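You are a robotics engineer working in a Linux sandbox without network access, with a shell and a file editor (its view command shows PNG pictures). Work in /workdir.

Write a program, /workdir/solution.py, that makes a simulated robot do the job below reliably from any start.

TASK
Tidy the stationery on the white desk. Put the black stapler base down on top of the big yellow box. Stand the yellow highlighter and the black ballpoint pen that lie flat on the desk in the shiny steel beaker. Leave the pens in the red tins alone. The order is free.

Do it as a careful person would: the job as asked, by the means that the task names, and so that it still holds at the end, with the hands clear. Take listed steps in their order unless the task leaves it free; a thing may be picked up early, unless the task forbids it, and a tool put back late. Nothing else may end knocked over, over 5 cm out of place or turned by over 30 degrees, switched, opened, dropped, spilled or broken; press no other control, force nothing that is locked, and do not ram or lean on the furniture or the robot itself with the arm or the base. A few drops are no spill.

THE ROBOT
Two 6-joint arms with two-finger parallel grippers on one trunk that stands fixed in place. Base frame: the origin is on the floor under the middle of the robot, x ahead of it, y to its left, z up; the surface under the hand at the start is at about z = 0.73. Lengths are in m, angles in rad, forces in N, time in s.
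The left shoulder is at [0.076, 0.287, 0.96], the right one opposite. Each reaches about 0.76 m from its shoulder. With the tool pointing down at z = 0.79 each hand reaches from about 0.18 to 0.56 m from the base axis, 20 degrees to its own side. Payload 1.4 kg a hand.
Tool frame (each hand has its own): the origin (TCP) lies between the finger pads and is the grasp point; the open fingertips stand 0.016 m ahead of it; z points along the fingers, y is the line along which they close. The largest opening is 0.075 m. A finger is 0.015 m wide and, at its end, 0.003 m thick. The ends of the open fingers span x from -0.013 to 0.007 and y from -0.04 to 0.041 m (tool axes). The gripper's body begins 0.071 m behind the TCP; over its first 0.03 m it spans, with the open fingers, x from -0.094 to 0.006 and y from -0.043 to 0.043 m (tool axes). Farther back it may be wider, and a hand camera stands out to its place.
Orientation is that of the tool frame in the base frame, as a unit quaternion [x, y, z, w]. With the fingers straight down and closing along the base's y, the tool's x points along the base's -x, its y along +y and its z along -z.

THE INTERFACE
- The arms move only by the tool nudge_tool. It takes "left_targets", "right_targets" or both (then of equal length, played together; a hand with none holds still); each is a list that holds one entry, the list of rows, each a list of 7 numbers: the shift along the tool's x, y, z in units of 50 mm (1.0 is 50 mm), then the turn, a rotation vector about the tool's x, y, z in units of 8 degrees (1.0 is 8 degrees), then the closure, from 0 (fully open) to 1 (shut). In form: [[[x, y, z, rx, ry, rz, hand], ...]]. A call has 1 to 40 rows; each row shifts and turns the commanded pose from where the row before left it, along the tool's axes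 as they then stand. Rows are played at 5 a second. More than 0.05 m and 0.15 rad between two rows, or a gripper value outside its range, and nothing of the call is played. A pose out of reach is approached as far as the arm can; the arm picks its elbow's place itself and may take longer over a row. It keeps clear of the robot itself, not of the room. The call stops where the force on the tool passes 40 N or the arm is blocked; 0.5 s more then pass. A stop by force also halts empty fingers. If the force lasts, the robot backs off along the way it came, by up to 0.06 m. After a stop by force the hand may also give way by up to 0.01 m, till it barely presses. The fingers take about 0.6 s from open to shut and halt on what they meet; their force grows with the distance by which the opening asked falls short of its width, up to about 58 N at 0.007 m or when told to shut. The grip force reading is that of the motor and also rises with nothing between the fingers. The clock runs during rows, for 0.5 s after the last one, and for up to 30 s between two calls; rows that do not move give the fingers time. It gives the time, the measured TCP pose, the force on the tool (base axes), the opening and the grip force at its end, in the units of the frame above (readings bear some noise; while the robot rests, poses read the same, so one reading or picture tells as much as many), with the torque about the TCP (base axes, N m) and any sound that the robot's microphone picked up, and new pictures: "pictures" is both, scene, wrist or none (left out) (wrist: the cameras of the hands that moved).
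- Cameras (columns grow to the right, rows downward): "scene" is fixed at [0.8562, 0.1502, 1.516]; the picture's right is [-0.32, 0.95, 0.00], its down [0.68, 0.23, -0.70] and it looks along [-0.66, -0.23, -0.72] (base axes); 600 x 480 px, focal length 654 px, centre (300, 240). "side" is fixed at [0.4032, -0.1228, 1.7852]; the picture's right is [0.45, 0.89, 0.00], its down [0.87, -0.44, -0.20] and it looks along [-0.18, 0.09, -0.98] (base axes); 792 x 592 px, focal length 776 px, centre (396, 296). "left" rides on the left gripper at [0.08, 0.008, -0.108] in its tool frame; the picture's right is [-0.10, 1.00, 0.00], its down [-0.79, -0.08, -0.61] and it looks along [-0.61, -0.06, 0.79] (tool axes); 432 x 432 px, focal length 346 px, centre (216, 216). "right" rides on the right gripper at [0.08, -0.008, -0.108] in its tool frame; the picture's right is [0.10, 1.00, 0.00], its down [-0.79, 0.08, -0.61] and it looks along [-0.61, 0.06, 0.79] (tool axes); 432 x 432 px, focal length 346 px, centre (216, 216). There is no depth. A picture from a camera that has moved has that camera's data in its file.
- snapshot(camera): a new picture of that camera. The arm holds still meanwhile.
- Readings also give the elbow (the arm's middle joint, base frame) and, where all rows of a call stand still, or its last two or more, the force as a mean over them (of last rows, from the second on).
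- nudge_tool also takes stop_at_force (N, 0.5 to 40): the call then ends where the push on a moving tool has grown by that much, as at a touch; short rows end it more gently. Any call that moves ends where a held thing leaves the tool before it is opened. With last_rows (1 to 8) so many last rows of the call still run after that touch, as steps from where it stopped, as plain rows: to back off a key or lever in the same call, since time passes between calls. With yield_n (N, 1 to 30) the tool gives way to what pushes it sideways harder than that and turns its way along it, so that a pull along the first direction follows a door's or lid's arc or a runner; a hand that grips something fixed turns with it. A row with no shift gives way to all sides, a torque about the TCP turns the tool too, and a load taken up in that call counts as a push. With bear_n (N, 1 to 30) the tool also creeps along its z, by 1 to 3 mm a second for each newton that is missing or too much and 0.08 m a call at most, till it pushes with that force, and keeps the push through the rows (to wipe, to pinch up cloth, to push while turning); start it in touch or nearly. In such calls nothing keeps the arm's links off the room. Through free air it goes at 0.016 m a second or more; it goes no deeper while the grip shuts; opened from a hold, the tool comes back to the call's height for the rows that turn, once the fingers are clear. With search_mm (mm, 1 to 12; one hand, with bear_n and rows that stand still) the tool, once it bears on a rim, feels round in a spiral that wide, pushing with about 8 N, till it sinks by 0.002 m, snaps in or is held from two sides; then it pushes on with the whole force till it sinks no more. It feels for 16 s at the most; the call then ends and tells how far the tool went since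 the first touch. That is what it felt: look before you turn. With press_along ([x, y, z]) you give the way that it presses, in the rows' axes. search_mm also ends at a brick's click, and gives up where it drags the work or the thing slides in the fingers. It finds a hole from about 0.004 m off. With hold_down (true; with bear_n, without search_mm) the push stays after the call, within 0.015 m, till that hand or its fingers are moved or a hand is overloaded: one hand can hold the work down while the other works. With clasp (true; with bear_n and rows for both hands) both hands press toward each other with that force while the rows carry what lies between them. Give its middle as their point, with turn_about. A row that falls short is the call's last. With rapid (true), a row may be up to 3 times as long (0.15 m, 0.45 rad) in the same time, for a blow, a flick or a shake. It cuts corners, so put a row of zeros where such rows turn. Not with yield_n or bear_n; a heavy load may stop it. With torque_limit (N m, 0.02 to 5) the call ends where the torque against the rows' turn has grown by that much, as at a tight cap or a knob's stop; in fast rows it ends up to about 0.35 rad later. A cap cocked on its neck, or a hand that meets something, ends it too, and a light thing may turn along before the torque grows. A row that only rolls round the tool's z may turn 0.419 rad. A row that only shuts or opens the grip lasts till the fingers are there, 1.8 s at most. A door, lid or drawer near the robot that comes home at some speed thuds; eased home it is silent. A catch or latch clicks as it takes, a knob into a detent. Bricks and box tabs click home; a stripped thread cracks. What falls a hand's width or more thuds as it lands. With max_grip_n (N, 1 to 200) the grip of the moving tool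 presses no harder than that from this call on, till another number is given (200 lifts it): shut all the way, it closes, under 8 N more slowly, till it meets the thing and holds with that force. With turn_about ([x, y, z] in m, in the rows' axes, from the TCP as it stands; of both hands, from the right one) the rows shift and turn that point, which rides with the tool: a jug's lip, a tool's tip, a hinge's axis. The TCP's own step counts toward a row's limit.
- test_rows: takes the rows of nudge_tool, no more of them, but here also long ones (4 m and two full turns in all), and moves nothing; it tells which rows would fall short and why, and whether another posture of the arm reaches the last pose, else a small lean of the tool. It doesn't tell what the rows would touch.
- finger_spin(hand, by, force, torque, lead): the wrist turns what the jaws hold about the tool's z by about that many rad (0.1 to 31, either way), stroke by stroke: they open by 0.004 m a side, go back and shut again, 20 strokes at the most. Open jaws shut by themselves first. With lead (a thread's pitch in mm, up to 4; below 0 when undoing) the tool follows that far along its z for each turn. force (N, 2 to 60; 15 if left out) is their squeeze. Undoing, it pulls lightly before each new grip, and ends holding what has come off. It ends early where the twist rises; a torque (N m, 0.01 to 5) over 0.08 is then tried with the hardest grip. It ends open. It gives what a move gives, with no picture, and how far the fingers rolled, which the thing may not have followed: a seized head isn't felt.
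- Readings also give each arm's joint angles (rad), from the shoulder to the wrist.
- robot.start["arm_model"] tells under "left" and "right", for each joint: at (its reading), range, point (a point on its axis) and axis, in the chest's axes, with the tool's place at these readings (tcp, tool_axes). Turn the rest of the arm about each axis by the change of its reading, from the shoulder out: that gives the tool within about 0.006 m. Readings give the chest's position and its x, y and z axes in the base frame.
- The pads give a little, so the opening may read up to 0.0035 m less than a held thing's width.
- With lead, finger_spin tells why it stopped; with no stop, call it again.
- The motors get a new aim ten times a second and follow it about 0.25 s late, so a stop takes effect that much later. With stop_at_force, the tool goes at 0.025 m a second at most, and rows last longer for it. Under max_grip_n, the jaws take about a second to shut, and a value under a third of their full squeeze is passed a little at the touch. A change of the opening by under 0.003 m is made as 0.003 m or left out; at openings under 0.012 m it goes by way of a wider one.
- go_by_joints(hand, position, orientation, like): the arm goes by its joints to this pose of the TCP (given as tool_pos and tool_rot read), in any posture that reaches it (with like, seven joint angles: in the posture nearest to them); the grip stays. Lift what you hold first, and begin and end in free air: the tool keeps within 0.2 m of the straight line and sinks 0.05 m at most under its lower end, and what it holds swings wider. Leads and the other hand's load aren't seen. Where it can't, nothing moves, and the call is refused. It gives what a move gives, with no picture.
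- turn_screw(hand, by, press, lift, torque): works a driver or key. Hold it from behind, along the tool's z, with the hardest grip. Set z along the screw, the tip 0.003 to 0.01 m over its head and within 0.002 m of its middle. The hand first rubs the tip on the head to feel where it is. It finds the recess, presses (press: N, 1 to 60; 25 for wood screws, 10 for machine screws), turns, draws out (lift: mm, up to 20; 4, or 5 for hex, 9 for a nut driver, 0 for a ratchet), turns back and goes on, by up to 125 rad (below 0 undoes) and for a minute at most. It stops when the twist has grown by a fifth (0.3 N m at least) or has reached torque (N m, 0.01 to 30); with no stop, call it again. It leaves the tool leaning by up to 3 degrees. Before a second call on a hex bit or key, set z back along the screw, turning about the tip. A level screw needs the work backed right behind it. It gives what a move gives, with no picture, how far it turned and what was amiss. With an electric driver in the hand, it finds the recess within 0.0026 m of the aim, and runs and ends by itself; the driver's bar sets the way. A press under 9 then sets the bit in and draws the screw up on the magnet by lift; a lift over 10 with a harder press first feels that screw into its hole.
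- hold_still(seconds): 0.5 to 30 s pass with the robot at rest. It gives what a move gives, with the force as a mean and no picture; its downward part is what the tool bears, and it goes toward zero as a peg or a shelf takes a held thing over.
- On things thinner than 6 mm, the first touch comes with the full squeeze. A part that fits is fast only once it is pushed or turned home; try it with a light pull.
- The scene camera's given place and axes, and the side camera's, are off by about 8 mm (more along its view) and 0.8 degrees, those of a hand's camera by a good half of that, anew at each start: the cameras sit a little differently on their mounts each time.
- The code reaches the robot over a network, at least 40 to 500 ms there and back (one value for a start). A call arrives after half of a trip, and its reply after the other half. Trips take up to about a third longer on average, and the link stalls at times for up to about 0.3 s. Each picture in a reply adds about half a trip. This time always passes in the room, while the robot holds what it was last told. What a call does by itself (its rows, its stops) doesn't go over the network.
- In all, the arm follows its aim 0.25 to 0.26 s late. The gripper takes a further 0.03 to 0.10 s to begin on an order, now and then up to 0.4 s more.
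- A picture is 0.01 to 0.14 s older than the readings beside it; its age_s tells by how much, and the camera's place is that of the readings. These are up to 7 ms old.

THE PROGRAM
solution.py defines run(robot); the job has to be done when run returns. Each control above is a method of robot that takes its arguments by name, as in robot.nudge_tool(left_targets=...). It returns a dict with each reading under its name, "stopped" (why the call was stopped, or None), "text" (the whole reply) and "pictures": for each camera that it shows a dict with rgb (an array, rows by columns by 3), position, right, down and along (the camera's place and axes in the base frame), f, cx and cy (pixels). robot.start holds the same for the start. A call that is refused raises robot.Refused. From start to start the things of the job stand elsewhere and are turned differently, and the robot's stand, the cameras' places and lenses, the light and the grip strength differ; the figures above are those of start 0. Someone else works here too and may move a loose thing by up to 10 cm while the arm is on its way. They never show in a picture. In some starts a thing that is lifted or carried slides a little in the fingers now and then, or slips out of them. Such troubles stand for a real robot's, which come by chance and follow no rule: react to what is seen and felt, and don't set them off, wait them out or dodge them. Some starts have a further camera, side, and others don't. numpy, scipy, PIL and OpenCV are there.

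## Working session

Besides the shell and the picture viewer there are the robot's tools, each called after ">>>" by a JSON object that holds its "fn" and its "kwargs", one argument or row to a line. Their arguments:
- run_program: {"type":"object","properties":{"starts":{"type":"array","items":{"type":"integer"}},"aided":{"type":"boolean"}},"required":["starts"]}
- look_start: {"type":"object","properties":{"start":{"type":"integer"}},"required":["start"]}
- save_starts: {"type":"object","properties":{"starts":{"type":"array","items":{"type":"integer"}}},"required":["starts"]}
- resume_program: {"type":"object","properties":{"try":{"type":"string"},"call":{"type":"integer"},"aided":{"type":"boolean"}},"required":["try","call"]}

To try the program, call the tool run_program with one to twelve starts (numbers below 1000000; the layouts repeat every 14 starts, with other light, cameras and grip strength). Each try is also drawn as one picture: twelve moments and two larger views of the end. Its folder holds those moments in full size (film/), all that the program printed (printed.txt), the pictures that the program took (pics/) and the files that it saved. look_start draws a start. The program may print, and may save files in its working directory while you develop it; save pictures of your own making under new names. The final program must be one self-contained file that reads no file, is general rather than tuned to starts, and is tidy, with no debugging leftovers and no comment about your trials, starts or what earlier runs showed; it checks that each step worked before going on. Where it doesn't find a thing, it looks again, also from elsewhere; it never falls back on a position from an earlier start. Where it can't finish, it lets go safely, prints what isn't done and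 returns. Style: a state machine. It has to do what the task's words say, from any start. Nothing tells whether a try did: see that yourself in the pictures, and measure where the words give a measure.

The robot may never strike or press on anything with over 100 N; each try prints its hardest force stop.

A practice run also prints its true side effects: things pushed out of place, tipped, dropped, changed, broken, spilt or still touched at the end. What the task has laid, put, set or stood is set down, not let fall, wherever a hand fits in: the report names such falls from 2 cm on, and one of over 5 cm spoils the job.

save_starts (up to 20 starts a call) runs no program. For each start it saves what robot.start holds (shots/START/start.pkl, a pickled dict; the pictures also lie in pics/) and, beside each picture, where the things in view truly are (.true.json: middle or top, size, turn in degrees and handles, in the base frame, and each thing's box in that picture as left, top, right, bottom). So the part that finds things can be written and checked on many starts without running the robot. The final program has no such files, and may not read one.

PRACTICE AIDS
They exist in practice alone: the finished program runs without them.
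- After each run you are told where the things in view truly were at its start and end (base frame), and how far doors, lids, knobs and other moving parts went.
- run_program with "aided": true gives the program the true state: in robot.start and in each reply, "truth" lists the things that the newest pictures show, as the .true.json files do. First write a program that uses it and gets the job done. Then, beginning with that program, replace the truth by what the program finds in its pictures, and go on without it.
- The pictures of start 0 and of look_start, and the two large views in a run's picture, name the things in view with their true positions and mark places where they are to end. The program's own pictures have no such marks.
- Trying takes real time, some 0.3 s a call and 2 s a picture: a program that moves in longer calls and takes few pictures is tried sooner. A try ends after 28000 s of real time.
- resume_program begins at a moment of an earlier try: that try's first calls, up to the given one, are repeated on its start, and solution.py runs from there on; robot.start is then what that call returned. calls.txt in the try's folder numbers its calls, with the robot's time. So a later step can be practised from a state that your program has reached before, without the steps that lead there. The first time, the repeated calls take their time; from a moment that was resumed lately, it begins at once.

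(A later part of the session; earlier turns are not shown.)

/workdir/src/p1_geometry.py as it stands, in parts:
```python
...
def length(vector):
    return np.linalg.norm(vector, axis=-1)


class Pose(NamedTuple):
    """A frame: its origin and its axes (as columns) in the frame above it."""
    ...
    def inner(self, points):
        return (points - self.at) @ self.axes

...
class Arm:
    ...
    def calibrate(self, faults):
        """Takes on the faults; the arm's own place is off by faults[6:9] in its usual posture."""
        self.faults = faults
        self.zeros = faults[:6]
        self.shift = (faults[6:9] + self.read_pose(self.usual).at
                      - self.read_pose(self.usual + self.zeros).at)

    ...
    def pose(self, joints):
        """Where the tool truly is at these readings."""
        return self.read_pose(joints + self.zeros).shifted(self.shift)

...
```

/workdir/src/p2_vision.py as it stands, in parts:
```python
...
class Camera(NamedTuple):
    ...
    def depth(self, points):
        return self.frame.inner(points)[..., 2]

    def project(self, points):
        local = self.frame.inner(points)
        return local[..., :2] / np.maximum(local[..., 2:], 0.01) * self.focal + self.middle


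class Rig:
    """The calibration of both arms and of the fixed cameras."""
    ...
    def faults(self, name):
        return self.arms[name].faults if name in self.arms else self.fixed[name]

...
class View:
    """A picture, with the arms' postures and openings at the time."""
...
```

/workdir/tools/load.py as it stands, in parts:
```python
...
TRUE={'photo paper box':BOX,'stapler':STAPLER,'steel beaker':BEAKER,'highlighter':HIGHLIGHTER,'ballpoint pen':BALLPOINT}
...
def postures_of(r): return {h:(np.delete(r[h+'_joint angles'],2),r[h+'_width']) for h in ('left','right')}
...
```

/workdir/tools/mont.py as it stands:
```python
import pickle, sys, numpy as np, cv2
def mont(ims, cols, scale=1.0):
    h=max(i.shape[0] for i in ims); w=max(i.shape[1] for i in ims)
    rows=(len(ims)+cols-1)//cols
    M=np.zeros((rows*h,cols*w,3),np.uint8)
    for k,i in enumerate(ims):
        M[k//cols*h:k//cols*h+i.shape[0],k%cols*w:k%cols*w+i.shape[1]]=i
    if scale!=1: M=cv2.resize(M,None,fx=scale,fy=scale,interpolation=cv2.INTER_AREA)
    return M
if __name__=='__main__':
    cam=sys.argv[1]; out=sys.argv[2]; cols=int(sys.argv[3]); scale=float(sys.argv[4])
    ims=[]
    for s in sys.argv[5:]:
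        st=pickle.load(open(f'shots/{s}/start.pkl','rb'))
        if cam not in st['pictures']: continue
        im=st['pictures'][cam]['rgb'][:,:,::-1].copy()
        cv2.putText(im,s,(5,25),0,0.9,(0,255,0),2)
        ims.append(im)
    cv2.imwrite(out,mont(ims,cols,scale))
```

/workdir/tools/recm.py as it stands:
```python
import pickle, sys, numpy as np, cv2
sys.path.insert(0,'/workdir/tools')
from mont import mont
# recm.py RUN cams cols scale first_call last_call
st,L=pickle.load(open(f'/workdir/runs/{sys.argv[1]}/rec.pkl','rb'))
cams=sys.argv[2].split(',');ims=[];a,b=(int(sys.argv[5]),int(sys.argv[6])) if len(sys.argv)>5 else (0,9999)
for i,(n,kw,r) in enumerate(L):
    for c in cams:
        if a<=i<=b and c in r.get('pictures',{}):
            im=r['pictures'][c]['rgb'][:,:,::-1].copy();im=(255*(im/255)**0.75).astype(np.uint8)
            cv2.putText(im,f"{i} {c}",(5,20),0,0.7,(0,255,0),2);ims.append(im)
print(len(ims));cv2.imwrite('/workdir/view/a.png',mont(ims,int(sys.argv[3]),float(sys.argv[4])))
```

>>> {"fn": "run_program", "kwargs": {
  "starts": [7,8,9,10,11,12,13],
  "aided": true
}}

```text
start 7: the program ran to its end; ended at 163 s after 120 calls; force stops 0; side effects: none; picture: runs/008_start7/film.png
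truly, at the start (base frame, m): stapler middle [0.308, -0.041, 0.746], turned -180.0 degrees; photo paper box middle [0.309, 0.314, 0.755], turned 12.0 degrees; highlighter middle [0.42, -0.24, 0.739], turned -150.0 degrees; steel beaker middle [0.444, -0.04, 0.785], turned -11.0 degrees; ballpoint pen middle [0.457, 0.241, 0.735], turned -75.0 degrees; computer mouse middle [0.54, -0.24, 0.749], turned -10.0 degrees; document folder middle [0.4, -0.498, 0.747], turned -88.0 degrees; document folder middle [0.4, -0.498, 0.74], turned -89.0 degrees; document folder middle [0.4, -0.498, 0.733], turned -91.0 degrees; sticky note pad middle [0.5, -0.5, 0.755], turned -65.0 degrees; lid middle [0.68, -0.335, 0.833], turned -90.0 degrees; stapler arm middle [0.307, -0.041, 0.771], turned to -0.0 degrees (shut 0.0, open 9.0); keyboard right key middle [0.542, -0.076, 0.743], slid to -0.0 (shut 0.0, open 0.003); glue bottle middle [0.68, -0.335, 0.784], turned -90.0 degrees; keyboard down key middle [0.563, -0.075, 0.743], slid to -0.0 (shut 0.0, open 0.003); pencil middle [0.699, -0.378, 0.819], turned 94.0 degrees
truly, at the end (base frame, m): stapler middle [0.309, 0.314, 0.796], turned -168.0 degrees; photo paper box middle [0.309, 0.314, 0.755], turned 12.0 degrees; highlighter middle [0.435, -0.03, 0.791], turned 85.0 degrees; steel beaker middle [0.443, -0.04, 0.785], turned -12.0 degrees; ballpoint pen middle [0.456, -0.045, 0.8], turned 3.0 degrees; stapler arm middle [0.308, 0.314, 0.821], turned to -0.0 degrees (shut 0.0, open 9.0); document folder middle [0.4, -0.498, 0.747], turned -88.0 degrees; document folder middle [0.4, -0.498, 0.74], turned -89.0 degrees; document folder middle [0.4, -0.498, 0.733], turned -91.0 degrees; sticky note pad middle [0.5,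 -0.5, 0.755], turned -65.0 degrees; computer mouse middle [0.54, -0.24, 0.749], turned -10.0 degrees; keyboard ctrl key middle [0.533, 0.178, 0.743], slid to -0.0 (shut 0.0, open 0.003); keyboard fn key middle [0.534, 0.149, 0.743], slid to -0.0 (shut 0.0, open 0.003); keyboard shift key middle [0.555, 0.169, 0.743], slid to -0.0 (shut 0.0, open 0.003); keyboard caps key middle [0.576, 0.175, 0.743], slid to -0.0 (shut 0.0, open 0.003); keyboard alt key middle [0.536, 0.12, 0.743], slid to -0.0 (shut 0.0, open 0.003)
truly, parts that move: stapler arm turns from 0 (shut) to 9 (open) degrees: -0 at the start, -0 to -0 on the way, -0 at the end; keyboard right key slides from 0 (shut) to 3 (open) mm: -0 at the start, -0 to -0 on the way, -0 at the end; keyboard down key slides from 0 (shut) to 3 (open) mm: -0 at the start, -0 to -0 on the way, -0 at the end; keyboard ctrl key slides from 0 (shut) to 3 (open) mm: -0 at the start, -0 to -0 on the way, -0 at the end; keyboard fn key slides from 0 (shut) to 3 (open) mm: -0 at the start, -0 to -0 on the way, -0 at the end; keyboard shift key slides from 0 (shut) to 3 (open) mm: -0 at the start, -0 to -0 on the way, -0 at the end; keyboard caps key slides from 0 (shut) to 3 (open) mm: -0 at the start, -0 to -0 on the way, -0 at the end; keyboard y key slides from 0 (shut) to 3 (open) mm: -0 at the start, -0 to -0 on the way, -0 at the end

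start 8: the program ran to its end; ended at 187 s after 120 calls; force stops 0; side effects: none; picture: runs/008_start8/film.png
truly, at the start (base frame, m): stapler middle [0.305, 0.027, 0.746], turned -85.0 degrees; photo paper box middle [0.392, 0.31, 0.755], turned -104.0 degrees; highlighter middle [0.393, -0.232, 0.739], turned 171.0 degrees; steel beaker middle [0.486, 0.002, 0.785], turned -6.0 degrees; ballpoint pen middle [0.571, 0.345, 0.735], turned -74.0 degrees; computer mouse middle [0.59, -0.24, 0.749], turned -10.0 degrees; document folder middle [0.45, -0.498, 0.747], turned -88.0 degrees; document folder middle [0.45, -0.498, 0.74], turned -89.0 degrees; document folder middle [0.45, -0.498, 0.733], turned -91.0 degrees; sticky note pad middle [0.55, -0.5, 0.755], turned -65.0 degrees; keyboard right key middle [0.592, -0.076, 0.743], slid to -0.0 (shut 0.0, open 0.003); lid middle [0.73, -0.335, 0.833], turned -90.0 degrees; keyboard down key middle [0.613, -0.075, 0.743], slid to -0.0 (shut 0.0, open 0.003); stapler arm middle [0.305, 0.026, 0.771], turned to -0.0 degrees (shut 0.0, open 9.0); glue bottle middle [0.73, -0.335, 0.784], turned -90.0 degrees; keyboard left key middle [0.591, -0.038, 0.743], slid to -0.0 (shut 0.0, open 0.003)
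truly, at the end (base frame, m): stapler middle [0.391, 0.31, 0.796], turned -104.0 degrees; photo paper box middle [0.392, 0.31, 0.755], turned -104.0 degrees; highlighter middle [0.489, 0.017, 0.791], turned 98.0 degrees; steel beaker middle [0.486, 0.003, 0.785], turned -7.0 degrees; ballpoint pen middle [0.494, -0.011, 0.801], turned -39.0 degrees; stapler arm middle [0.391, 0.309, 0.821], turned to -0.0 degrees (shut 0.0, open 9.0); document folder middle [0.45, -0.498, 0.747], turned -88.0 degrees; document folder middle [0.45, -0.498, 0.74], turned -89.0 degrees; document folder middle [0.45, -0.498, 0.733], turned -91.0 degrees; sticky note pad middle [0.55, -0.5, 0.755], turned -65.0 degrees; computer mouse middle [0.59, -0.24, 0.749], turned -10.0 degrees; keyboard ctrl key middle [0.583, 0.178, 0.743], slid to -0.0 (shut 0.0, open 0.003); keyboard fn key middle [0.584, 0.149, 0.743], slid to -0.0 (shut 0.0, open 0.003); keyboard shift key middle [0.605, 0.169, 0.743], slid to -0.0 (shut 0.0, open 0.003); keyboard alt key middle [0.586, 0.12, 0.743], slid to -0.0 (shut 0.0, open 0.003); keyboard caps key middle [0.626, 0.175, 0.743], slid to -0.0 (shut 0.0, open 0.003)
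truly, parts that move: keyboard right key slides from 0 (shut) to 3 (open) mm: -0 at the start, -0 to -0 on the way, -0 at the end; keyboard down key slides from 0 (shut) to 3 (open) mm: -0 at the start, -0 to -0 on the way, -0 at the end; stapler arm turns from 0 (shut) to 9 (open) degrees: -0 at the start, -0 to -0 on the way, -0 at the end; keyboard left key slides from 0 (shut) to 3 (open) mm: -0 at the start, -0 to -0 on the way, -0 at the end; keyboard ctrl key slides from 0 (shut) to 3 (open) mm: -0 at the start, -0 to -0 on the way, -0 at the end; keyboard fn key slides from 0 (shut) to 3 (open) mm: -0 at the start, -0 to -0 on the way, -0 at the end; keyboard shift key slides from 0 (shut) to 3 (open) mm: -0 at the start, -0 to -0 on the way, -0 at the end; keyboard alt key slides from 0 (shut) to 3 (open) mm: -0 at the start, -0 to -0 on the way, -0 at the end

start 9: the program ran to its end; ended at 150 s after 87 calls; force stops 0; side effects: none; picture: runs/008_start9/film.png
truly, at the start (base frame, m): stapler middle [0.433, 0.023, 0.746], turned -94.0 degrees; photo paper box middle [0.351, 0.195, 0.755], turned 176.0 degrees; highlighter middle [0.407, -0.29, 0.739], turned 44.0 degrees; steel beaker middle [0.427, -0.158, 0.785], turned -28.0 degrees; ballpoint pen middle [0.562, 0.228, 0.735], turned 20.0 degrees; stapler arm middle [0.433, 0.022, 0.771], turned to -0.0 degrees (shut 0.0, open 9.0); keyboard ctrl key middle [0.584, 0.128, 0.743], slid to -0.0 (shut 0.0, open 0.003); keyboard fn key middle [0.585, 0.099, 0.743], slid to -0.0 (shut 0.0, open 0.003); keyboard alt key middle [0.586, 0.07, 0.743], slid to -0.0 (shut 0.0, open 0.003); keyboard shift key middle [0.605, 0.119, 0.743], slid to -0.0 (shut 0.0, open 0.003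); keyboard y key middle [0.606, 0.085, 0.743], slid to -0.0 (shut 0.0, open 0.003)
truly, at the end (base frame, m): stapler middle [0.433, 0.023, 0.746], turned -94.0 degrees; photo paper box middle [0.351, 0.195, 0.755], turned 176.0 degrees; highlighter middle [0.438, -0.162, 0.792], turned -13.0 degrees; steel beaker middle [0.426, -0.157, 0.785], turned -26.0 degrees; ballpoint pen middle [0.432, -0.141, 0.801], turned -156.0 degrees; stapler arm middle [0.433, 0.022, 0.771], turned to -0.0 degrees (shut 0.0, open 9.0); keyboard right key middle [0.592, -0.126, 0.743], slid to -0.0 (shut 0.0, open 0.003); keyboard left key middle [0.591, -0.088, 0.743], slid to -0.0 (shut 0.0, open 0.003); keyboard down key middle [0.613, -0.126, 0.743], slid to -0.0 (shut 0.0, open 0.003); keyboard up key middle [0.612, -0.087, 0.743], slid to -0.0 (shut 0.0, open 0.003); computer mouse middle [0.59, -0.29, 0.749], turned -10.0 degrees; keyboard dot key middle [0.611, -0.054, 0.743], slid to -0.0 (shut 0.0, open 0.003); keyboard space key middle [0.588, -0.006, 0.743], slid to -0.0 (shut 0.0, open 0.003); keyboard del key middle [0.633, -0.086, 0.743], slid to -0.0 (shut 0.0, open 0.003); keyboard m key middle [0.61, -0.03, 0.743], slid to -0.0 (shut 0.0, open 0.003); enter key middle [0.645, -0.124, 0.743], slid to -0.0 (shut 0.0, open 0.003)
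truly, parts that move: stapler arm turns from 0 (shut) to 9 (open) degrees: -0 at the start, -0 to -0 on the way, -0 at the end; keyboard ctrl key slides from 0 (shut) to 3 (open) mm: -0 at the start, -0 to -0 on the way, -0 at the end; keyboard fn key slides from 0 (shut) to 3 (open) mm: -0 at the start, -0 to -0 on the way, -0 at the end; keyboard alt key slides from 0 (shut) to 3 (open) mm: -0 at the start, -0 to -0 on the way, -0 at the end; keyboard shift key slides from 0 (shut) to 3 (open) mm: -0 at the start, -0 to -0 on the way, -0 at the end; keyboard y key slides from 0 (shut) to 3 (open) mm: -0 at the start, -0 to -0 on the way, -0 at the end; keyboard right key slides from 0 (shut) to 3 (open) mm: -0 at the start, -0 to -0 on the way, -0 at the end; keyboard caps key slides from 0 (shut) to 3 (open) mm: -0 at the start, -0 to -0 on the way, -0 at the end

start 10: the program ran to its end; ended at 163 s after 120 calls; force stops 0; side effects: none; picture: runs/008_start10/film.png
truly, at the start (base frame, m): stapler middle [0.361, 0.018, 0.746], turned 27.0 degrees; photo paper box middle [0.358, 0.238, 0.755], turned 78.0 degrees; highlighter middle [0.469, -0.218, 0.739], turned 20.0 degrees; steel beaker middle [0.374, -0.109, 0.785], turned -133.0 degrees; ballpoint pen middle [0.572, 0.257, 0.735], turned -118.0 degrees; stapler arm middle [0.362, 0.019, 0.771], turned to -0.0 degrees (shut 0.0, open 9.0); keyboard ctrl key middle [0.584, 0.128, 0.743], slid to -0.0 (shut 0.0, open 0.003); keyboard fn key middle [0.585, 0.099, 0.743], slid to -0.0 (shut 0.0, open 0.003); keyboard alt key middle [0.586, 0.07, 0.743], slid to -0.0 (shut 0.0, open 0.003); keyboard shift key middle [0.605, 0.119, 0.743], slid to -0.0 (shut 0.0, open 0.003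); keyboard y key middle [0.606, 0.085, 0.743], slid to -0.0 (shut 0.0, open 0.003); keyboard x key middle [0.607, 0.066, 0.743], slid to -0.0 (shut 0.0, open 0.003); keyboard c key middle [0.607, 0.047, 0.743], slid to -0.0 (shut 0.0, open 0.003); keyboard caps key middle [0.626, 0.125, 0.743], slid to -0.0 (shut 0.0, open 0.003); keyboard space key middle [0.588, -0.006, 0.743], slid to -0.0 (shut 0.0, open 0.003); keyboard left key middle [0.591, -0.088, 0.743], slid to -0.0 (shut 0.0, open 0.003)
truly, at the end (base frame, m): stapler middle [0.357, 0.24, 0.796], turned 78.0 degrees; photo paper box middle [0.358, 0.238, 0.755], turned 78.0 degrees; highlighter middle [0.417, -0.169, 0.739], turned 22.0 degrees; steel beaker middle [0.374, -0.109, 0.785], turned -133.0 degrees; ballpoint pen middle [0.366, -0.123, 0.801], turned -136.0 degrees; stapler arm middle [0.357, 0.241, 0.821], turned to -0.0 degrees (shut 0.0, open 9.0); document folder middle [0.45, -0.548, 0.747], turned -88.0 degrees; document folder middle [0.45, -0.548, 0.74], turned -90.0 degrees; document folder middle [0.45, -0.548, 0.733], turned -91.0 degrees; computer mouse middle [0.59, -0.29, 0.749], turned -10.0 degrees; sticky note pad middle [0.55, -0.55, 0.755], turned -65.0 degrees; keyboard ctrl key middle [0.584, 0.128, 0.743], slid to -0.0 (shut 0.0, open 0.003); headset middle [0.649, 0.548, 0.759], turned -82.0 degrees; keyboard right key middle [0.592, -0.126, 0.743], slid to -0.0 (shut 0.0, open 0.003)
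truly, parts that move: stapler arm turns from 0 (shut) to 9 (open) degrees: -0 at the start, -0 to -0 on the way, -0 at the end; keyboard ctrl key slides from 0 (shut) to 3 (open) mm: -0 at the start, -0 to -0 on the way, -0 at the end; keyboard fn key slides from 0 (shut) to 3 (open) mm: -0 at the start, -0 to -0 on the way, -0 at the end; keyboard alt key slides from 0 (shut) to 3 (open) mm: -0 at the start, -0 to -0 on the way, -0 at the end; keyboard shift key slides from 0 (shut) to 3 (open) mm: -0 at the start, -0 to -0 on the way, -0 at the end; keyboard y key slides from 0 (shut) to 3 (open) mm: -0 at the start, -0 to -0 on the way, -0 at the end; keyboard x key slides from 0 (shut) to 3 (open) mm: -0 at the start, -0 to -0 on the way, -0 at the end; keyboard c key slides from 0 (shut) to 3 (open) mm: -0 at the start, -0 to -0 on the way, -0 at the end

start 11: the program ran to its end; ended at 215 s after 120 calls; force stops 0; side effects: none; picture: runs/008_start11/film.png
truly, at the start (base frame, m): stapler middle [0.325, -0.016, 0.746], turned -123.0 degrees; photo paper box middle [0.317, 0.296, 0.755], turned 155.0 degrees; highlighter middle [0.38, -0.21, 0.739], turned -173.0 degrees; steel beaker middle [0.442, -0.085, 0.785], turned 88.0 degrees; ballpoint pen middle [0.482, 0.227, 0.735], turned -98.0 degrees; computer mouse middle [0.54, -0.29, 0.749], turned -10.0 degrees; keyboard right key middle [0.542, -0.126, 0.743], slid to -0.0 (shut 0.0, open 0.003); keyboard down key middle [0.563, -0.125, 0.743], slid to -0.0 (shut 0.0, open 0.003); document folder middle [0.4, -0.548, 0.747], turned -88.0 degrees; document folder middle [0.4, -0.548, 0.74], turned -89.0 degrees; document folder middle [0.4, -0.548, 0.733], turned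 -91.0 degrees; keyboard left key middle [0.541, -0.088, 0.743], slid to -0.0 (shut 0.0, open 0.003); enter key middle [0.595, -0.124, 0.743], slid to -0.0 (shut 0.0, open 0.003); lid middle [0.68, -0.385, 0.833], turned -90.0 degrees; sticky note pad middle [0.5, -0.55, 0.755], turned -65.0 degrees; keyboard up key middle [0.562, -0.087, 0.743], slid to -0.0 (shut 0.0, open 0.003)
truly, at the end (base frame, m): stapler middle [0.318, 0.296, 0.796], turned -25.0 degrees; photo paper box middle [0.317, 0.296, 0.755], turned 155.0 degrees; highlighter middle [0.379, -0.283, 0.739], turned -173.0 degrees; steel beaker middle [0.442, -0.085, 0.785], turned 88.0 degrees; ballpoint pen middle [0.431, -0.075, 0.804], turned 180.0 degrees; stapler arm middle [0.319, 0.296, 0.821], turned to -0.0 degrees (shut 0.0, open 9.0); document folder middle [0.4, -0.548, 0.747], turned -88.0 degrees; document folder middle [0.4, -0.548, 0.74], turned -89.0 degrees; document folder middle [0.4, -0.548, 0.733], turned -91.0 degrees; computer mouse middle [0.54, -0.29, 0.749], turned -10.0 degrees; sticky note pad middle [0.5, -0.55, 0.755], turned -65.0 degrees; keyboard ctrl key middle [0.533, 0.128, 0.743], slid to -0.0 (shut 0.0, open 0.003); headset middle [0.599, 0.548, 0.759], turned -82.0 degrees; lid middle [0.68, -0.385, 0.833], turned -90.0 degrees; keyboard right key middle [0.542, -0.126, 0.743], slid to -0.0 (shut 0.0, open 0.003); keyboard shift key middle [0.555, 0.119, 0.743], slid to -0.0 (shut 0.0, open 0.003)
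truly, parts that move: keyboard right key slides from 0 (shut) to 3 (open) mm: -0 at the start, -0 to -0 on the way, -0 at the end; keyboard down key slides from 0 (shut) to 3 (open) mm: -0 at the start, -0 to -0 on the way, -0 at the end; keyboard left key slides from 0 (shut) to 3 (open) mm: -0 at the start, -0 to -0 on the way, -0 at the end; enter key slides from 0 (shut) to 3 (open) mm: -0 at the start, -0 to -0 on the way, -0 at the end; keyboard up key slides from 0 (shut) to 3 (open) mm: -0 at the start, -0 to -0 on the way, -0 at the end; stapler arm turns from 0 (shut) to 9 (open) degrees: -0 at the start, -0 to 0.1 on the way, -0 at the end; keyboard ctrl key slides from 0 (shut) to 3 (open) mm: -0 at the start, -0 to -0 on the way, -0 at the end; keyboard shift key slides from 0 (shut) to 3 (open) mm: -0 at the start, -0 to -0 on the way, -0 at the end

start 12: the program ran to its end; ended at 156 s after 120 calls; force stops 0; side effects: none; picture: runs/008_start12/film.png
truly, at the start (base frame, m): stapler middle [0.305, -0.008, 0.746], turned -2.0 degrees; photo paper box middle [0.351, 0.248, 0.755], turned 31.0 degrees; highlighter middle [0.422, -0.176, 0.739], turned -2.0 degrees; steel beaker middle [0.453, -0.032, 0.785], turned 178.0 degrees; ballpoint pen middle [0.523, 0.243, 0.735], turned -94.0 degrees; computer mouse middle [0.54, -0.29, 0.749], turned -10.0 degrees; keyboard right key middle [0.542, -0.126, 0.743], slid to -0.0 (shut 0.0, open 0.003); keyboard down key middle [0.563, -0.125, 0.743], slid to -0.0 (shut 0.0, open 0.003); document folder middle [0.4, -0.548, 0.747], turned -88.0 degrees; document folder middle [0.4, -0.548, 0.74], turned -89.0 degrees; document folder middle [0.4, -0.548, 0.733], turned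 -91.0 degrees; keyboard left key middle [0.541, -0.088, 0.743], slid to -0.0 (shut 0.0, open 0.003); enter key middle [0.595, -0.124, 0.743], slid to -0.0 (shut 0.0, open 0.003); keyboard up key middle [0.562, -0.087, 0.743], slid to -0.0 (shut 0.0, open 0.003); keyboard del key middle [0.583, -0.086, 0.743], slid to -0.0 (shut 0.0, open 0.003); glue bottle middle [0.68, -0.385, 0.784], turned -90.0 degrees
truly, at the end (base frame, m): stapler middle [0.354, 0.25, 0.796], turned 31.0 degrees; photo paper box middle [0.351, 0.248, 0.755], turned 31.0 degrees; highlighter middle [0.457, -0.019, 0.792], turned 87.0 degrees; steel beaker middle [0.453, -0.032, 0.785], turned 178.0 degrees; ballpoint pen middle [0.456, -0.047, 0.8], turned -37.0 degrees; stapler arm middle [0.355, 0.251, 0.821], turned to -0.0 degrees (shut 0.0, open 9.0); document folder middle [0.4, -0.548, 0.747], turned -88.0 degrees; document folder middle [0.4, -0.548, 0.74], turned -89.0 degrees; document folder middle [0.4, -0.548, 0.733], turned -91.0 degrees; computer mouse middle [0.54, -0.29, 0.749], turned -10.0 degrees; sticky note pad middle [0.5, -0.55, 0.755], turned -65.0 degrees; keyboard ctrl key middle [0.533, 0.128, 0.743], slid to -0.0 (shut 0.0, open 0.003); headset middle [0.599, 0.548, 0.759], turned -82.0 degrees; lid middle [0.68, -0.385, 0.833], turned -90.0 degrees; keyboard right key middle [0.542, -0.126, 0.743], slid to -0.0 (shut 0.0, open 0.003); keyboard shift key middle [0.555, 0.119, 0.743], slid to -0.0 (shut 0.0, open 0.003)
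truly, parts that move: keyboard right key slides from 0 (shut) to 3 (open) mm: -0 at the start, -0 to -0 on the way, -0 at the end; keyboard down key slides from 0 (shut) to 3 (open) mm: -0 at the start, -0 to -0 on the way, -0 at the end; keyboard left key slides from 0 (shut) to 3 (open) mm: -0 at the start, -0 to -0 on the way, -0 at the end; enter key slides from 0 (shut) to 3 (open) mm: -0 at the start, -0 to -0 on the way, -0 at the end; keyboard up key slides from 0 (shut) to 3 (open) mm: -0 at the start, -0 to -0 on the way, -0 at the end; keyboard del key slides from 0 (shut) to 3 (open) mm: -0 at the start, -0 to -0 on the way, -0 at the end; keyboard ctrl key slides from 0 (shut) to 3 (open) mm: -0 at the start, -0 to -0 on the way, -0 at the end; stapler arm turns from 0 (shut) to 9 (open) degrees: -0 at the start, -0 to -0 on the way, -0 at the end

start 13: the program ran to its end; ended at 177 s after 122 calls; force stops 0; side effects: none; picture: runs/008_start13/film.png
truly, at the start (base frame, m): stapler middle [0.354, 0.05, 0.746], turned -16.0 degrees; photo paper box middle [0.433, 0.305, 0.755], turned -15.0 degrees; highlighter middle [0.39, -0.184, 0.739], turned -116.0 degrees; steel beaker middle [0.451, -0.066, 0.785], turned -78.0 degrees; ballpoint pen middle [0.62, 0.187, 0.735], turned 176.0 degrees; computer mouse middle [0.59, -0.29, 0.749], turned -10.0 degrees; stapler arm middle [0.355, 0.05, 0.771], turned to -0.0 degrees (shut 0.0, open 9.0); document folder middle [0.45, -0.548, 0.747], turned -88.0 degrees; document folder middle [0.45, -0.548, 0.74], turned -89.0 degrees; document folder middle [0.45, -0.548, 0.733], turned -91.0 degrees; keyboard right key middle [0.592, -0.126, 0.743], slid to -0.0 (shut 0.0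, open 0.003); keyboard down key middle [0.613, -0.125, 0.743], slid to -0.0 (shut 0.0, open 0.003); keyboard left key middle [0.591, -0.088, 0.743], slid to -0.0 (shut 0.0, open 0.003); sticky note pad middle [0.55, -0.55, 0.755], turned -65.0 degrees; keyboard up key middle [0.612, -0.087, 0.743], slid to -0.0 (shut 0.0, open 0.003); enter key middle [0.645, -0.124, 0.743], slid to -0.0 (shut 0.0, open 0.003)
truly, at the end (base frame, m): stapler middle [0.435, 0.304, 0.796], turned -15.0 degrees; photo paper box middle [0.433, 0.305, 0.755], turned -15.0 degrees; highlighter middle [0.452, -0.056, 0.791], turned 61.0 degrees; steel beaker middle [0.451, -0.066, 0.785], turned -78.0 degrees; ballpoint pen middle [0.643, 0.245, 0.735], turned 178.0 degrees; stapler arm middle [0.437, 0.304, 0.821], turned to -0.0 degrees (shut 0.0, open 9.0); document folder middle [0.45, -0.548, 0.747], turned -88.0 degrees; document folder middle [0.45, -0.548, 0.74], turned -89.0 degrees; document folder middle [0.45, -0.548, 0.733], turned -91.0 degrees; computer mouse middle [0.59, -0.29, 0.749], turned -10.0 degrees; sticky note pad middle [0.55, -0.55, 0.755], turned -65.0 degrees; keyboard ctrl key middle [0.583, 0.128, 0.743], slid to -0.0 (shut 0.0, open 0.003); keyboard right key middle [0.592, -0.126, 0.743], slid to -0.0 (shut 0.0, open 0.003); headset middle [0.649, 0.548, 0.759], turned -82.0 degrees
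truly, parts that move: stapler arm turns from 0 (shut) to 9 (open) degrees: -0 at the start, -0 to -0 on the way, -0 at the end; keyboard right key slides from 0 (shut) to 3 (open) mm: -0 at the start, -0 to -0 on the way, -0 at the end; keyboard down key slides from 0 (shut) to 3 (open) mm: -0 at the start, -0 to -0 on the way, -0 at the end; keyboard left key slides from 0 (shut) to 3 (open) mm: -0 at the start, -0 to -0 on the way, -0 at the end; keyboard up key slides from 0 (shut) to 3 (open) mm: -0 at the start, -0 to -0 on the way, -0 at the end; enter key slides from 0 (shut) to 3 (open) mm: -0 at the start, -0 to -0 on the way, -0 at the end; keyboard ctrl key slides from 0 (shut) to 3 (open) mm: -0 at the start, -0 to -0 on the way, -0 at the end; keyboard shift key slides from 0 (shut) to 3 (open) mm: -0 at the start, -0 to -0 on the way, -0 at the end
```

```bash
cd /workdir
for s in 7 8 9 10 11 12 13; do echo "== $s"; grep -v '^[a-z_]*$' runs/008_start$s/dev.txt | sed 's/np.float64//g; s/array//' | cut -c1-330; done
```

```text
== 7
  locate highlighter (([ 0.417, -0.239,  0.738]), (1.67), (0.93))
  at grasp [ 0.4 -0.6 -2. ]
  closed [-1.   0.  -2.3] 0.0154
  at release [-0.8  0.7 -0.7] 0.0154
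  locate ballpoint pen (([0.456, 0.244, 0.735]), (1.49), (0.97))
  at grasp [-1.6  1.  -0.1]
  closed [-0.4 -0.2 -0.2] 0.0077
  at release [ 0.2 -1.  -0.2] 0.0075
  locate stapler (([ 0.306, -0.04 ,  0.758]), (1.07), (0.88))
  at grasp [ 0.1 -0.3 -0.6]
  closed [ 0.3 -0.  -1.4] 0.0336
  at release [-1.1 -0.  -0.6] 0.0336
== 8
  locate highlighter (([ 0.392, -0.226,  0.738]), (1.75), (0.83))
  at grasp [ 0.1 -0.8 -3.3]
  closed [ 0.2 -1.2 -3.7] 0.0155
  at release [-0.6  1.4  1.1] 0.0155
  locate ballpoint pen (([0.571, 0.349, 0.735]), (1.1), (0.94))
  at grasp [-0.2 -0.4 -0.3]
  closed [ 0.2 -0.  -1.3] 0.0079
  at release [ 0.1 -0.8 -1.1] 0.0076
  locate stapler (([0.306, 0.028, 0.758]), (1.53), (0.94))
  at grasp [ 0.4 -1.4  0.8]
  closed [-0.9 -0.8 -0. ] 0.034
  at release [ 0.3  0.3 -3.7] 0.0337
== 9
  locate highlighter (([ 0.405, -0.292,  0.738]), (0.83), (0.82))
  at grasp [-0.9 -0.8 -1. ]
  closed [-1.3 -0.2 -0.9] 0.0156
  at release [-0.6 -1.6 -1.4] 0.0153
  locate ballpoint pen (([0.565, 0.226, 0.735]), (1.54), (0.87))
  at grasp [ 1.8  0.1 -2.6]
  closed [ 1.9  0.8 -2.6] 0.0075
  at release [-1.3  1.2 -8.8] 0.0075
the left hand cannot reach its goal time_s: 149.8
left_tool_pos: [0.3809, -0.1676, 0.8874]
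left_tool_rot: [0.797, 0.123, 0.589, -0.051]
left_ft_force: [1.1, 0.8, -0.7]
left_mean force: [0.12, 1.15, -0.3]
left_moment: [-0.02, 0.02, -0.02]
left_width: 0.0205
left_grasp_force: 0.0
left_joint angles: [1.278, 1.319, 0.0, 0.721, 0.93, 2.831, -1.684]
left_elbow: [0.14, 0.0358, 1.026]
right_tool_pos: [0.303, -0.3588, 0.9818]
right_tool_rot:
== 10
  locate highlighter (([ 0.47 , -0.216,  0.738]), (1.51), (0.96))
  at grasp [-2.5 -0.8 -3. ]
  closed [-2.1 -0.7 -3.1] 0.0
  at release [-0.6 -0.4 -1.1] 0.0
  locate ballpoint pen (([0.571, 0.26 , 0.735]), (1.62), (0.9))
  at grasp [ 0.4 -0.9 -2.1]
  closed [-0.1 -0.6 -2.1] 0.0077
  at release [-0.1  0.   0.6] 0.0076
  locate stapler (([0.359, 0.02 , 0.758]), (1.01), (0.97))
  at grasp [-0.9 -0.2 -0.4]
  closed [-0.2  0.2 -1.2] 0.0337
  at release [-0.5  1.  -0.7] 0.0337
== 11
  locate highlighter (([ 0.381, -0.214,  0.738]), (2.22), (0.91))
  at grasp [-0.8 -1.2 -1.1]
  closed [-0.9 -0.3 -2.7] 0.0
  at release [ 0.4  0.5 -0.3] 0.0
  locate ballpoint pen (([0.482, 0.226, 0.735]), (1.67), (0.95))
  at grasp [ 0.3  0.  -2.2]
  closed [ 0.3  0.  -2.2] 0.0075
  at release [-0.1 -0.4 -0.5] 0.0075
  locate stapler (([ 0.326, -0.019,  0.758]), (1.68), (0.97))
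  at grasp [ 0.8 -2.   1.8]
  closed [ 0.1 -0.7  0.7] 0.0345
  at release [ 0.   0.5 -0.2] 0.0345
== 12
  locate highlighter (([ 0.42 , -0.177,  0.738]), (0.75), (0.94))
  at grasp [-1.1  1.2 -3.3]
  closed [-1.4  0.5 -4.2] 0.0155
  at release [-0.5  0.3 -1.1] 0.0155
  locate ballpoint pen (([0.523, 0.241, 0.735]), (0.93), (0.89))
  at grasp [ 1.2 -0.5 -0.3]
  closed [-0.2 -0.5 -0.4] 0.0077
  at release [-0.3 -0.1  1.7] 0.0076
  locate stapler (([ 0.302, -0.01 ,  0.758]), (1.43), (0.85))
  at grasp [-1.4  1.6 -2.2]
  closed [ 0.2  1.  -2.3] 0.0335
  at release [ 1.1 -0.1 -0.2] 0.0335
== 13
  locate highlighter (([ 0.389, -0.183,  0.738]), (2.61), (0.92))
  at grasp [ 0.   0.7 -1.8]
  closed [-0.4  1.  -2.4] 0.0154
  at release [0.5 0.3 1. ] 0.0154
  locate ballpoint pen (([0.62 , 0.187, 0.735]), (1.79), (0.9))
  at grasp [-0.9 -0.1 -1.7]
  closed [ 0.7 -1.  -3.1] 0.0
  at release [-0.6  0.1  0. ] 0.0
  locate stapler (([0.354, 0.049, 0.758]), (1.5), (0.96))
  at grasp [-3.1  2.9 -2.6]
  closed [-3.3  1.6 -2.6] 0.0341
  at release [ 2.4 -1.1  1.9] 0.0341
```

```bash
cd /workdir && cat > tools/timeline.py <<'EOF'
import pickle,sys,numpy as np
N={'photo paper box':'box','stapler':'stap','steel beaker':'beak','highlighter':'high','ballpoint pen':'ball'}
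for run in sys.argv[1:]:
    st,L=pickle.load(open(f'/workdir/runs/{run}/rec.pkl','rb'));last={};rd=st;print('==',run)
    for i,(n,kw,r) in enumerate([('start',{},st)]+L,-1):
        if 'left_tool_pos' in r: rd=r
        if r.get('stopped'): print(i,'STOP',r['stopped'])
        for t in r.get('truth',[]):
            if t['name'] in N:
                k=N[t['name']];c=np.array(t['centre'])
                if k in last and np.linalg.norm(c-last[k][1])>0.003: print(i,k,'since',last[k][0],last[k][1],'->',c,t.get('yaw'),t.get('tilt'),'t',rd['time_s'],'L',rd['left_tool_pos'],'R',rd['right_tool_pos'])
                last[k]=(i,c)
EOF
python tools/timeline.py 008_start10 008_start11 008_start13 | grep -v 'stap\b' | cut -c1-200; python - <<'EOF'
import pickle
for run,rng,h in (('008_start10',range(33,43),'right'),('008_start13',range(61,71),'left'),('008_start9',range(74,87),'left')):
    st,L=pickle.load(open(f'/workdir/runs/{run}/rec.pkl','rb'));print(run)
    for i in rng:
        n,kw,r=L[i];print(i,n,kw.get('camera'),r.get('time_s'),r.get(h+'_tool_pos'),r.get(h+'_ft_force'),r.get(h+'_joint angles') if run.endswith('9') else '')
EOF
```

```text
== 008_start10
38 high since 37 [ 0.469 -0.218  0.739] -> [ 0.417 -0.169  0.739] 22.0 0 t 59.4 L [0.299, 0.3596, 0.9787] R [0.5042, -0.2024, 0.7933]
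73 ball since 72 [0.573 0.257 0.735] -> [0.567 0.257 0.76 ] -119.0 1 t 105.2 L [0.5419, 0.2243, 0.7702] R [0.2968, -0.3624, 0.9796]
74 ball since 73 [0.567 0.257 0.76 ] -> [ 0.392 -0.116  0.927] -90.0 74 t 111.5 L [0.3895, -0.1103, 0.9777] R [0.2971, -0.3624, 0.9801]
78 ball since 77 [ 0.392 -0.116  0.927] -> [ 0.39  -0.117  0.916] -94.0 76 t 113.2 L [0.3875, -0.1103, 0.9661] R [0.2971, -0.3625, 0.9802]
79 ball since 78 [ 0.39  -0.117  0.916] -> [ 0.39  -0.117  0.877] -93.0 76 t 115.0 L [0.3861, -0.1105, 0.9261] R [0.2972, -0.3625, 0.9803]
80 ball since 79 [ 0.39  -0.117  0.877] -> [ 0.39  -0.117  0.837] -92.0 75 t 116.8 L [0.387, -0.1104, 0.8868] R [0.2973, -0.3621, 0.9804]
84 ball since 83 [ 0.39  -0.117  0.837] -> [ 0.366 -0.123  0.801] -136.0 99 t 118.6 L [0.3874, -0.1109, 0.8868] R [0.2973, -0.3623, 0.9804]
== 008_start11
38 high since 37 [ 0.38  -0.21   0.739] -> [ 0.379 -0.262  0.739] -172.0 0 t 77.7 L [0.3412, -0.2183, 0.8013] R [0.2998, -0.3605, 0.9806]
39 high since 38 [ 0.379 -0.262  0.739] -> [ 0.379 -0.283  0.739] -173.0 0 t 79.6 L [0.3392, -0.221, 0.776] R [0.2998, -0.3605, 0.9806]
73 ball since 72 [0.483 0.227 0.735] -> [0.477 0.23  0.763] -98.0 1 t 138.4 L [0.4705, 0.1812, 0.7779] R [0.2994, -0.3606, 0.9799]
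74 ball since 73 [0.477 0.23  0.763] -> [ 0.433 -0.074  0.946] -178.0 90 t 145.6 L [0.4281, -0.0588, 0.9982] R [0.2994, -0.3606, 0.9799]
78 ball since 77 [ 0.433 -0.074  0.946] -> [ 0.43  -0.076  0.921] -136.0 90 t 149.6 L [0.4254, -0.0613, 0.9726] R [0.2994, -0.3606, 0.9798]
79 ball since 78 [ 0.43  -0.076  0.921] -> [ 0.431 -0.077  0.854] -125.0 90 t 152.0 L [0.4265, -0.0623, 0.9057] R [0.2994, -0.3606, 0.9798]
80 ball since 79 [ 0.431 -0.077  0.854] -> [ 0.431 -0.076  0.826] -151.0 89 t 153.9 L [0.4259, -0.0619, 0.8772] R [0.2994, -0.3606, 0.9798]
84 ball since 83 [ 0.431 -0.076  0.825] -> [ 0.431 -0.075  0.804] 161.0 90 t 157.5 L [0.4257, -0.0617, 0.8769] R [0.2994, -0.3606, 0.9798]
== 008_start13
44 high since 43 [ 0.389 -0.184  0.74 ] -> [ 0.383 -0.184  0.776] -115.0 8 t 71.5 L [0.2992, 0.3623, 0.9802] R [0.37, -0.2173, 0.7918]
45 high since 44 [ 0.383 -0.184  0.776] -> [ 0.454 -0.065  0.93 ] -36.0 82 t 80.4 L [0.2991, 0.3623, 0.9802] R [0.4446, -0.057, 0.9695]
50 high since 49 [ 0.454 -0.066  0.93 ] -> [ 0.454 -0.069  0.904] -28.0 83 t 83.7 L [0.2991, 0.3623, 0.9802] R [0.4445, -0.0599, 0.9428]
51 high since 50 [ 0.454 -0.069  0.904] -> [ 0.454 -0.069  0.847] -30.0 83 t 85.5 L [0.2991, 0.3622, 0.9802] R [0.4448, -0.0592, 0.8855]
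52 high since 51 [ 0.454 -0.069  0.847] -> [ 0.454 -0.069  0.819] -30.0 83 t 87.3 L [0.2991, 0.3622, 0.9802] R [0.4456, -0.06, 0.8577]
56 high since 55 [ 0.454 -0.069  0.819] -> [ 0.457 -0.061  0.792] -41.0 83 t 89.3 L [0.2991, 0.3622, 0.9802] R [0.4454, -0.0595, 0.8571]
58 high since 57 [ 0.457 -0.061  0.792] -> [ 0.45  -0.058  0.792] -121.0 90 t 93.0 L [0.2991, 0.3622, 0.9802] R [0.4143, -0.0466, 0.8964]
59 high since 58 [ 0.45  -0.058  0.792] -> [ 0.452 -0.056  0.791] 61.0 90 t 96.0 L [0.299, 0.3622, 0.9802] R [0.3058, -0.3617, 0.984]
68 ball since 67 [0.62  0.187 0.735] -> [0.643 0.244 0.735] 178.0 0 t 105.0 L [0.5703, 0.1899, 0.8021] R [0.3041, -0.361, 0.9839]
008_start10
33 nudge_tool None 43.6 [0.3002, -0.3584, 0.9809] [0.2, 0.7, 0.0] 
34 nudge_tool None 56.4 [0.5005, -0.2029, 0.8346] [-7.5, -2.3, -0.4] 
35 snapshot right None None None 
36 snapshot scene None None None 
37 snapshot side None None None 
38 nudge_tool None 59.4 [0.5042, -0.2024, 0.7933] [6.8, 1.3, 0.6] 
39 nudge_tool None 61.0 [0.5016, -0.2051, 0.768] [-1.3, 0.7, 1.4] 
40 nudge_tool None 62.4 [0.4995, -0.205, 0.7456] [-2.4, -0.8, 2.5] 
41 snapshot right None None None 
42 nudge_tool None 63.7 [0.4998, -0.2045, 0.7455] [-1.2, -0.4, 3.1] 
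008_start13
61 hold_still None 98.7 [0.299, 0.3622, 0.9802] [1.2, 0.5, -0.2] 
62 snapshot scene None None None 
63 snapshot side None None None 
64 nudge_tool None 102.4 [0.5614, 0.1922, 0.8353] [-4.2, 1.9, 0.8] 
65 snapshot left None None None 
66 snapshot scene None None None 
67 snapshot side None None None 
68 nudge_tool None 105.0 [0.5703, 0.1899, 0.8021] [-1.7, -0.2, 2.9] 
69 nudge_tool None 106.9 [0.5626, 0.1913, 0.7683] [-1.2, -1.2, 0.8] 
70 nudge_tool None 108.3 [0.5633, 0.1913, 0.7508] [-3.9, 0.1, 4.0] 
008_start9
74 nudge_tool None 136.1 [0.4395, -0.1041, 0.9542] [-0.8, 4.8, 0.0] [1.124, 1.157, 0.0, 0.651, 1.129, 2.658, -1.37]
75 nudge_tool None 138.3 [0.3829, -0.1651, 0.9844] [1.0, -8.4, -1.2] [1.272, 1.206, 0.0, 0.548, 1.203, 2.813, -1.689]
76 snapshot left None None None None
77 snapshot scene None None None None
78 snapshot side None None None None
79 nudge_tool None 141.3 [0.3836, -0.1695, 0.9835] [-1.4, 7.3, 0.4] [1.272, 1.244, 0.0, 0.48, 1.21, 2.817, -1.684]
80 nudge_tool None 143.4 [0.382, -0.1698, 0.929] [0.5, 4.6, 0.8] [1.276, 1.234, 0.0, 0.724, 0.962, 2.824, -1.705]
81 nudge_tool None 145.4 [0.3814, -0.1673, 0.8873] [-1.7, 1.9, 0.4] [1.276, 1.319, 0.0, 0.721, 0.93, 2.831, -1.686]
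82 snapshot left None None None None
83 snapshot scene None None None None
84 snapshot side None None None None
85 nudge_tool None 148.3 [0.3809, -0.1676, 0.8874] [-0.4, 1.7, 0.1] [1.278, 1.319, 0.0, 0.721, 0.93, 2.831, -1.684]
86 hold_still None 149.8 [0.3809, -0.1676, 0.8874] [1.1, 0.8, -0.7] [1.278, 1.319, 0.0, 0.721, 0.93, 2.831, -1.684]
```

```bash
cd /workdir && cat >> tools/load.py <<'EOF'
import os
def truth3d(things):
    out={}
    for t in things:
        if t['name'] in TRUE:
            th=TRUE[t['name']];c=np.array(t['centre'],float);out[th.name]=(c,t.get('yaw'),t.get('tilt'),t)
    return out
def recorded(run,redo=False):
    """rig (calibrated), survey views, poses, calls: list of (i,name,kw,reply,postures,view)"""
    st,L=pickle.load(open(f'/workdir/runs/{run}/rec.pkl','rb'));rig=Rig(st);rd=st;C=[]
    for i,(n,kw,r) in enumerate(L):
        if 'left_tool_pos' in r: rd=r
        C.append(types.SimpleNamespace(i=i,name=n,kw=kw,r=r,rd=rd,post=postures_of(rd),cam=kw.get('camera')))
    def view(c): return View(rig,c.cam,c.r['pictures'][c.cam],c.post)
    k=[c.i for c in C if c.cam=='right'][6]
    f=f'/workdir/runs/{run}/cal.pkl'
    if redo or not os.path.exists(f):
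        views=[view(c) for c in C[:k+1] if c.cam];P=calibrate(rig,views)
        pickle.dump(({h:rig.faults(h) for h in [*rig.arms,*rig.fixed]},{k:tuple(v) for k,v in P.items()}),open(f,'wb'))
    F,P=pickle.load(open(f,'rb'))
    for h,x in F.items(): rig.calibrate(h,x)
    return st,rig,{k:Pose(*v) for k,v in P.items()},C,view,k
EOF
cat > tools/inhand.py <<'EOF'
from load import *
for run in sys.argv[1:]:
    st,rig,P,C,view,k=recorded(run);T0=truth3d(st['truth']);off=np.mean([(P[n].at-T0[n][0])*[1,1,0] for n in T0],0);print(run,off)
    out={}
    for c in C:
        for h in rig.arms:
            if c.name!='snapshot' and c.rd[h+'_grasp_force']>10 and c.post[h][1]>0.003:
                tool=rig.arms[h].pose(c.post[h][0])
                for n,(p,yaw,tilt,t) in truth3d(c.r.get('truth',[])).items():
                    q=tool.inner(p+off)
                    if n not in('beaker','yellow box') and length(q)<0.08 and abs(q[1])<0.012: out.setdefault(n,[]).append(f'{c.i}:({q[0]*1000:.0f},{q[2]*1000:.0f})')
    for n,v in out.items(): print('  ',n[:5],' '.join(v))
print([t for t in C[-1].r['truth'] if t['name'] in ('highlighter','stapler')])
EOF
cd tools; python inhand.py 007_start4 008_start{7,8,9,10,11,12,13}
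```

```text
007_start4 [0.002 0.003 0.   ]
   highl 42:(18,19) 43:(18,19) 44:(18,19) 45:(21,20) 49:(20,20) 50:(20,20) 51:(20,21)
   ballp 71:(-36,31) 72:(-36,31) 73:(-36,32) 74:(-38,34) 75:(-39,35) 79:(-40,35) 80:(-39,34) 81:(-39,35)
   stapl 101:(-1,15) 102:(-1,15) 103:(-2,16) 104:(-4,15) 108:(-5,15) 109:(-4,16)
008_start7 [-0.002  0.002  0.   ]
   highl 42:(23,10) 43:(23,10) 44:(24,12) 45:(25,10) 49:(24,10) 50:(25,10) 51:(25,11)
   ballp 71:(43,19) 72:(43,20) 73:(43,21) 74:(43,18) 78:(43,18) 79:(43,17) 80:(43,19)
   stapl 100:(15,13) 101:(15,12) 102:(15,13) 103:(13,12) 107:(14,13) 108:(14,12)
008_start8 [-0.     0.004  0.   ]
   highl 42:(21,19) 43:(21,19) 44:(21,21) 45:(19,19) 49:(18,19) 50:(17,18) 51:(17,18)
   ballp 71:(47,11) 72:(47,11) 73:(48,12) 74:(47,10) 78:(46,9) 79:(46,10) 80:(46,9)
   stapl 100:(7,16) 101:(7,16) 102:(5,17) 103:(3,11) 107:(3,11) 108:(3,10)
008_start9 [ 0.001 -0.001  0.   ]
   highl 42:(30,12) 43:(30,12) 44:(31,13) 45:(32,15) 49:(32,15) 50:(32,14) 51:(32,14)
   ballp 71:(-43,25) 72:(-43,25) 73:(-42,26) 74:(-44,29) 75:(-47,27) 79:(-47,27) 80:(-46,28) 81:(-46,28)
008_start10 [-0.001  0.003  0.   ]
   ballp 71:(45,18) 72:(45,18) 73:(42,19) 74:(45,18) 78:(45,17) 79:(44,16) 80:(45,18)
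   stapl 100:(-2,15) 101:(-2,15) 102:(-1,16) 103:(-1,15) 107:(-1,15) 108:(-2,14)
008_start11 [-0.    -0.001  0.   ]
   ballp 71:(44,18) 72:(44,18) 73:(44,19) 74:(39,18) 78:(38,18) 79:(38,19) 80:(38,18)
   stapl 100:(5,17) 101:(5,17) 102:(4,18) 103:(2,16) 107:(3,16) 108:(1,15)
008_start12 [-0.002 -0.001  0.   ]
   highl 42:(31,9) 43:(31,9) 44:(31,11) 45:(27,10) 49:(27,11) 50:(27,10) 51:(28,11)
   ballp 71:(48,11) 72:(48,11) 73:(49,12) 74:(50,10) 78:(49,9) 79:(48,9) 80:(49,11)
   stapl 100:(-13,14) 101:(-13,14) 102:(-15,15) 103:(-14,11) 107:(-13,12) 108:(-14,12)
008_start13 [-0.     0.001  0.   ]
   highl 42:(26,24) 43:(26,24) 44:(26,25) 45:(24,25) 46:(24,26) 50:(24,25) 51:(23,26) 52:(24,25)
   stapl 102:(2,13) 103:(2,13) 104:(5,14) 105:(3,12) 109:(3,12) 110:(2,11)
[{'name': 'stapler', 'centre': [0.435, 0.304, 0.796], 'size': [0.15, 0.038, 0.032], 'yaw': -15.0, 'tilt': 0, 'foot_top_z': [0.78, 0.812]}, {'name': 'highlighter', 'centre': [0.452, -0.056, 0.791], 'size': [0.115, 0.016, 0.018], 'yaw': 61.0, 'tilt': 90, 'foot_top_z': [0.734, 0.849]}]
```

```bash
cd /workdir/tools && cat > t_beak.py <<'EOF'
from load import *
from mont import mont
ims=[]
for run in sys.argv[1:]:
    st,rig,P,C,view,k=recorded(run)
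    F=[c for c in C if c.cam in rig.fixed and abs(c.rd['left_tool_pos'][1]-0.36)<0.01 and abs(c.rd['right_tool_pos'][1]+0.36)<0.01]
    for c in F[2:6]:
        v=view(c);u=v.camera.project(P['beaker'].at+[0,0,0.04]);w=int(0.15*v.camera.focal/v.camera.depth(P['beaker'].at))
        im=cv2.getRectSubPix(c.r['pictures'][c.cam]['rgb'][:,:,::-1].copy(),(w,w),tuple(u));im=(255*(im/255)**0.75).astype(np.uint8);ims.append(cv2.resize(im,(180,180),interpolation=cv2.INTER_CUBIC))
    while len(ims)%4: ims.append(ims[-1]*0)
cv2.imwrite('../view/a.png',mont(ims,8,1))
EOF
python t_beak.py 007_start4 008_start{7,8,9,10,11,12,13}
```

```text
(no output)
```

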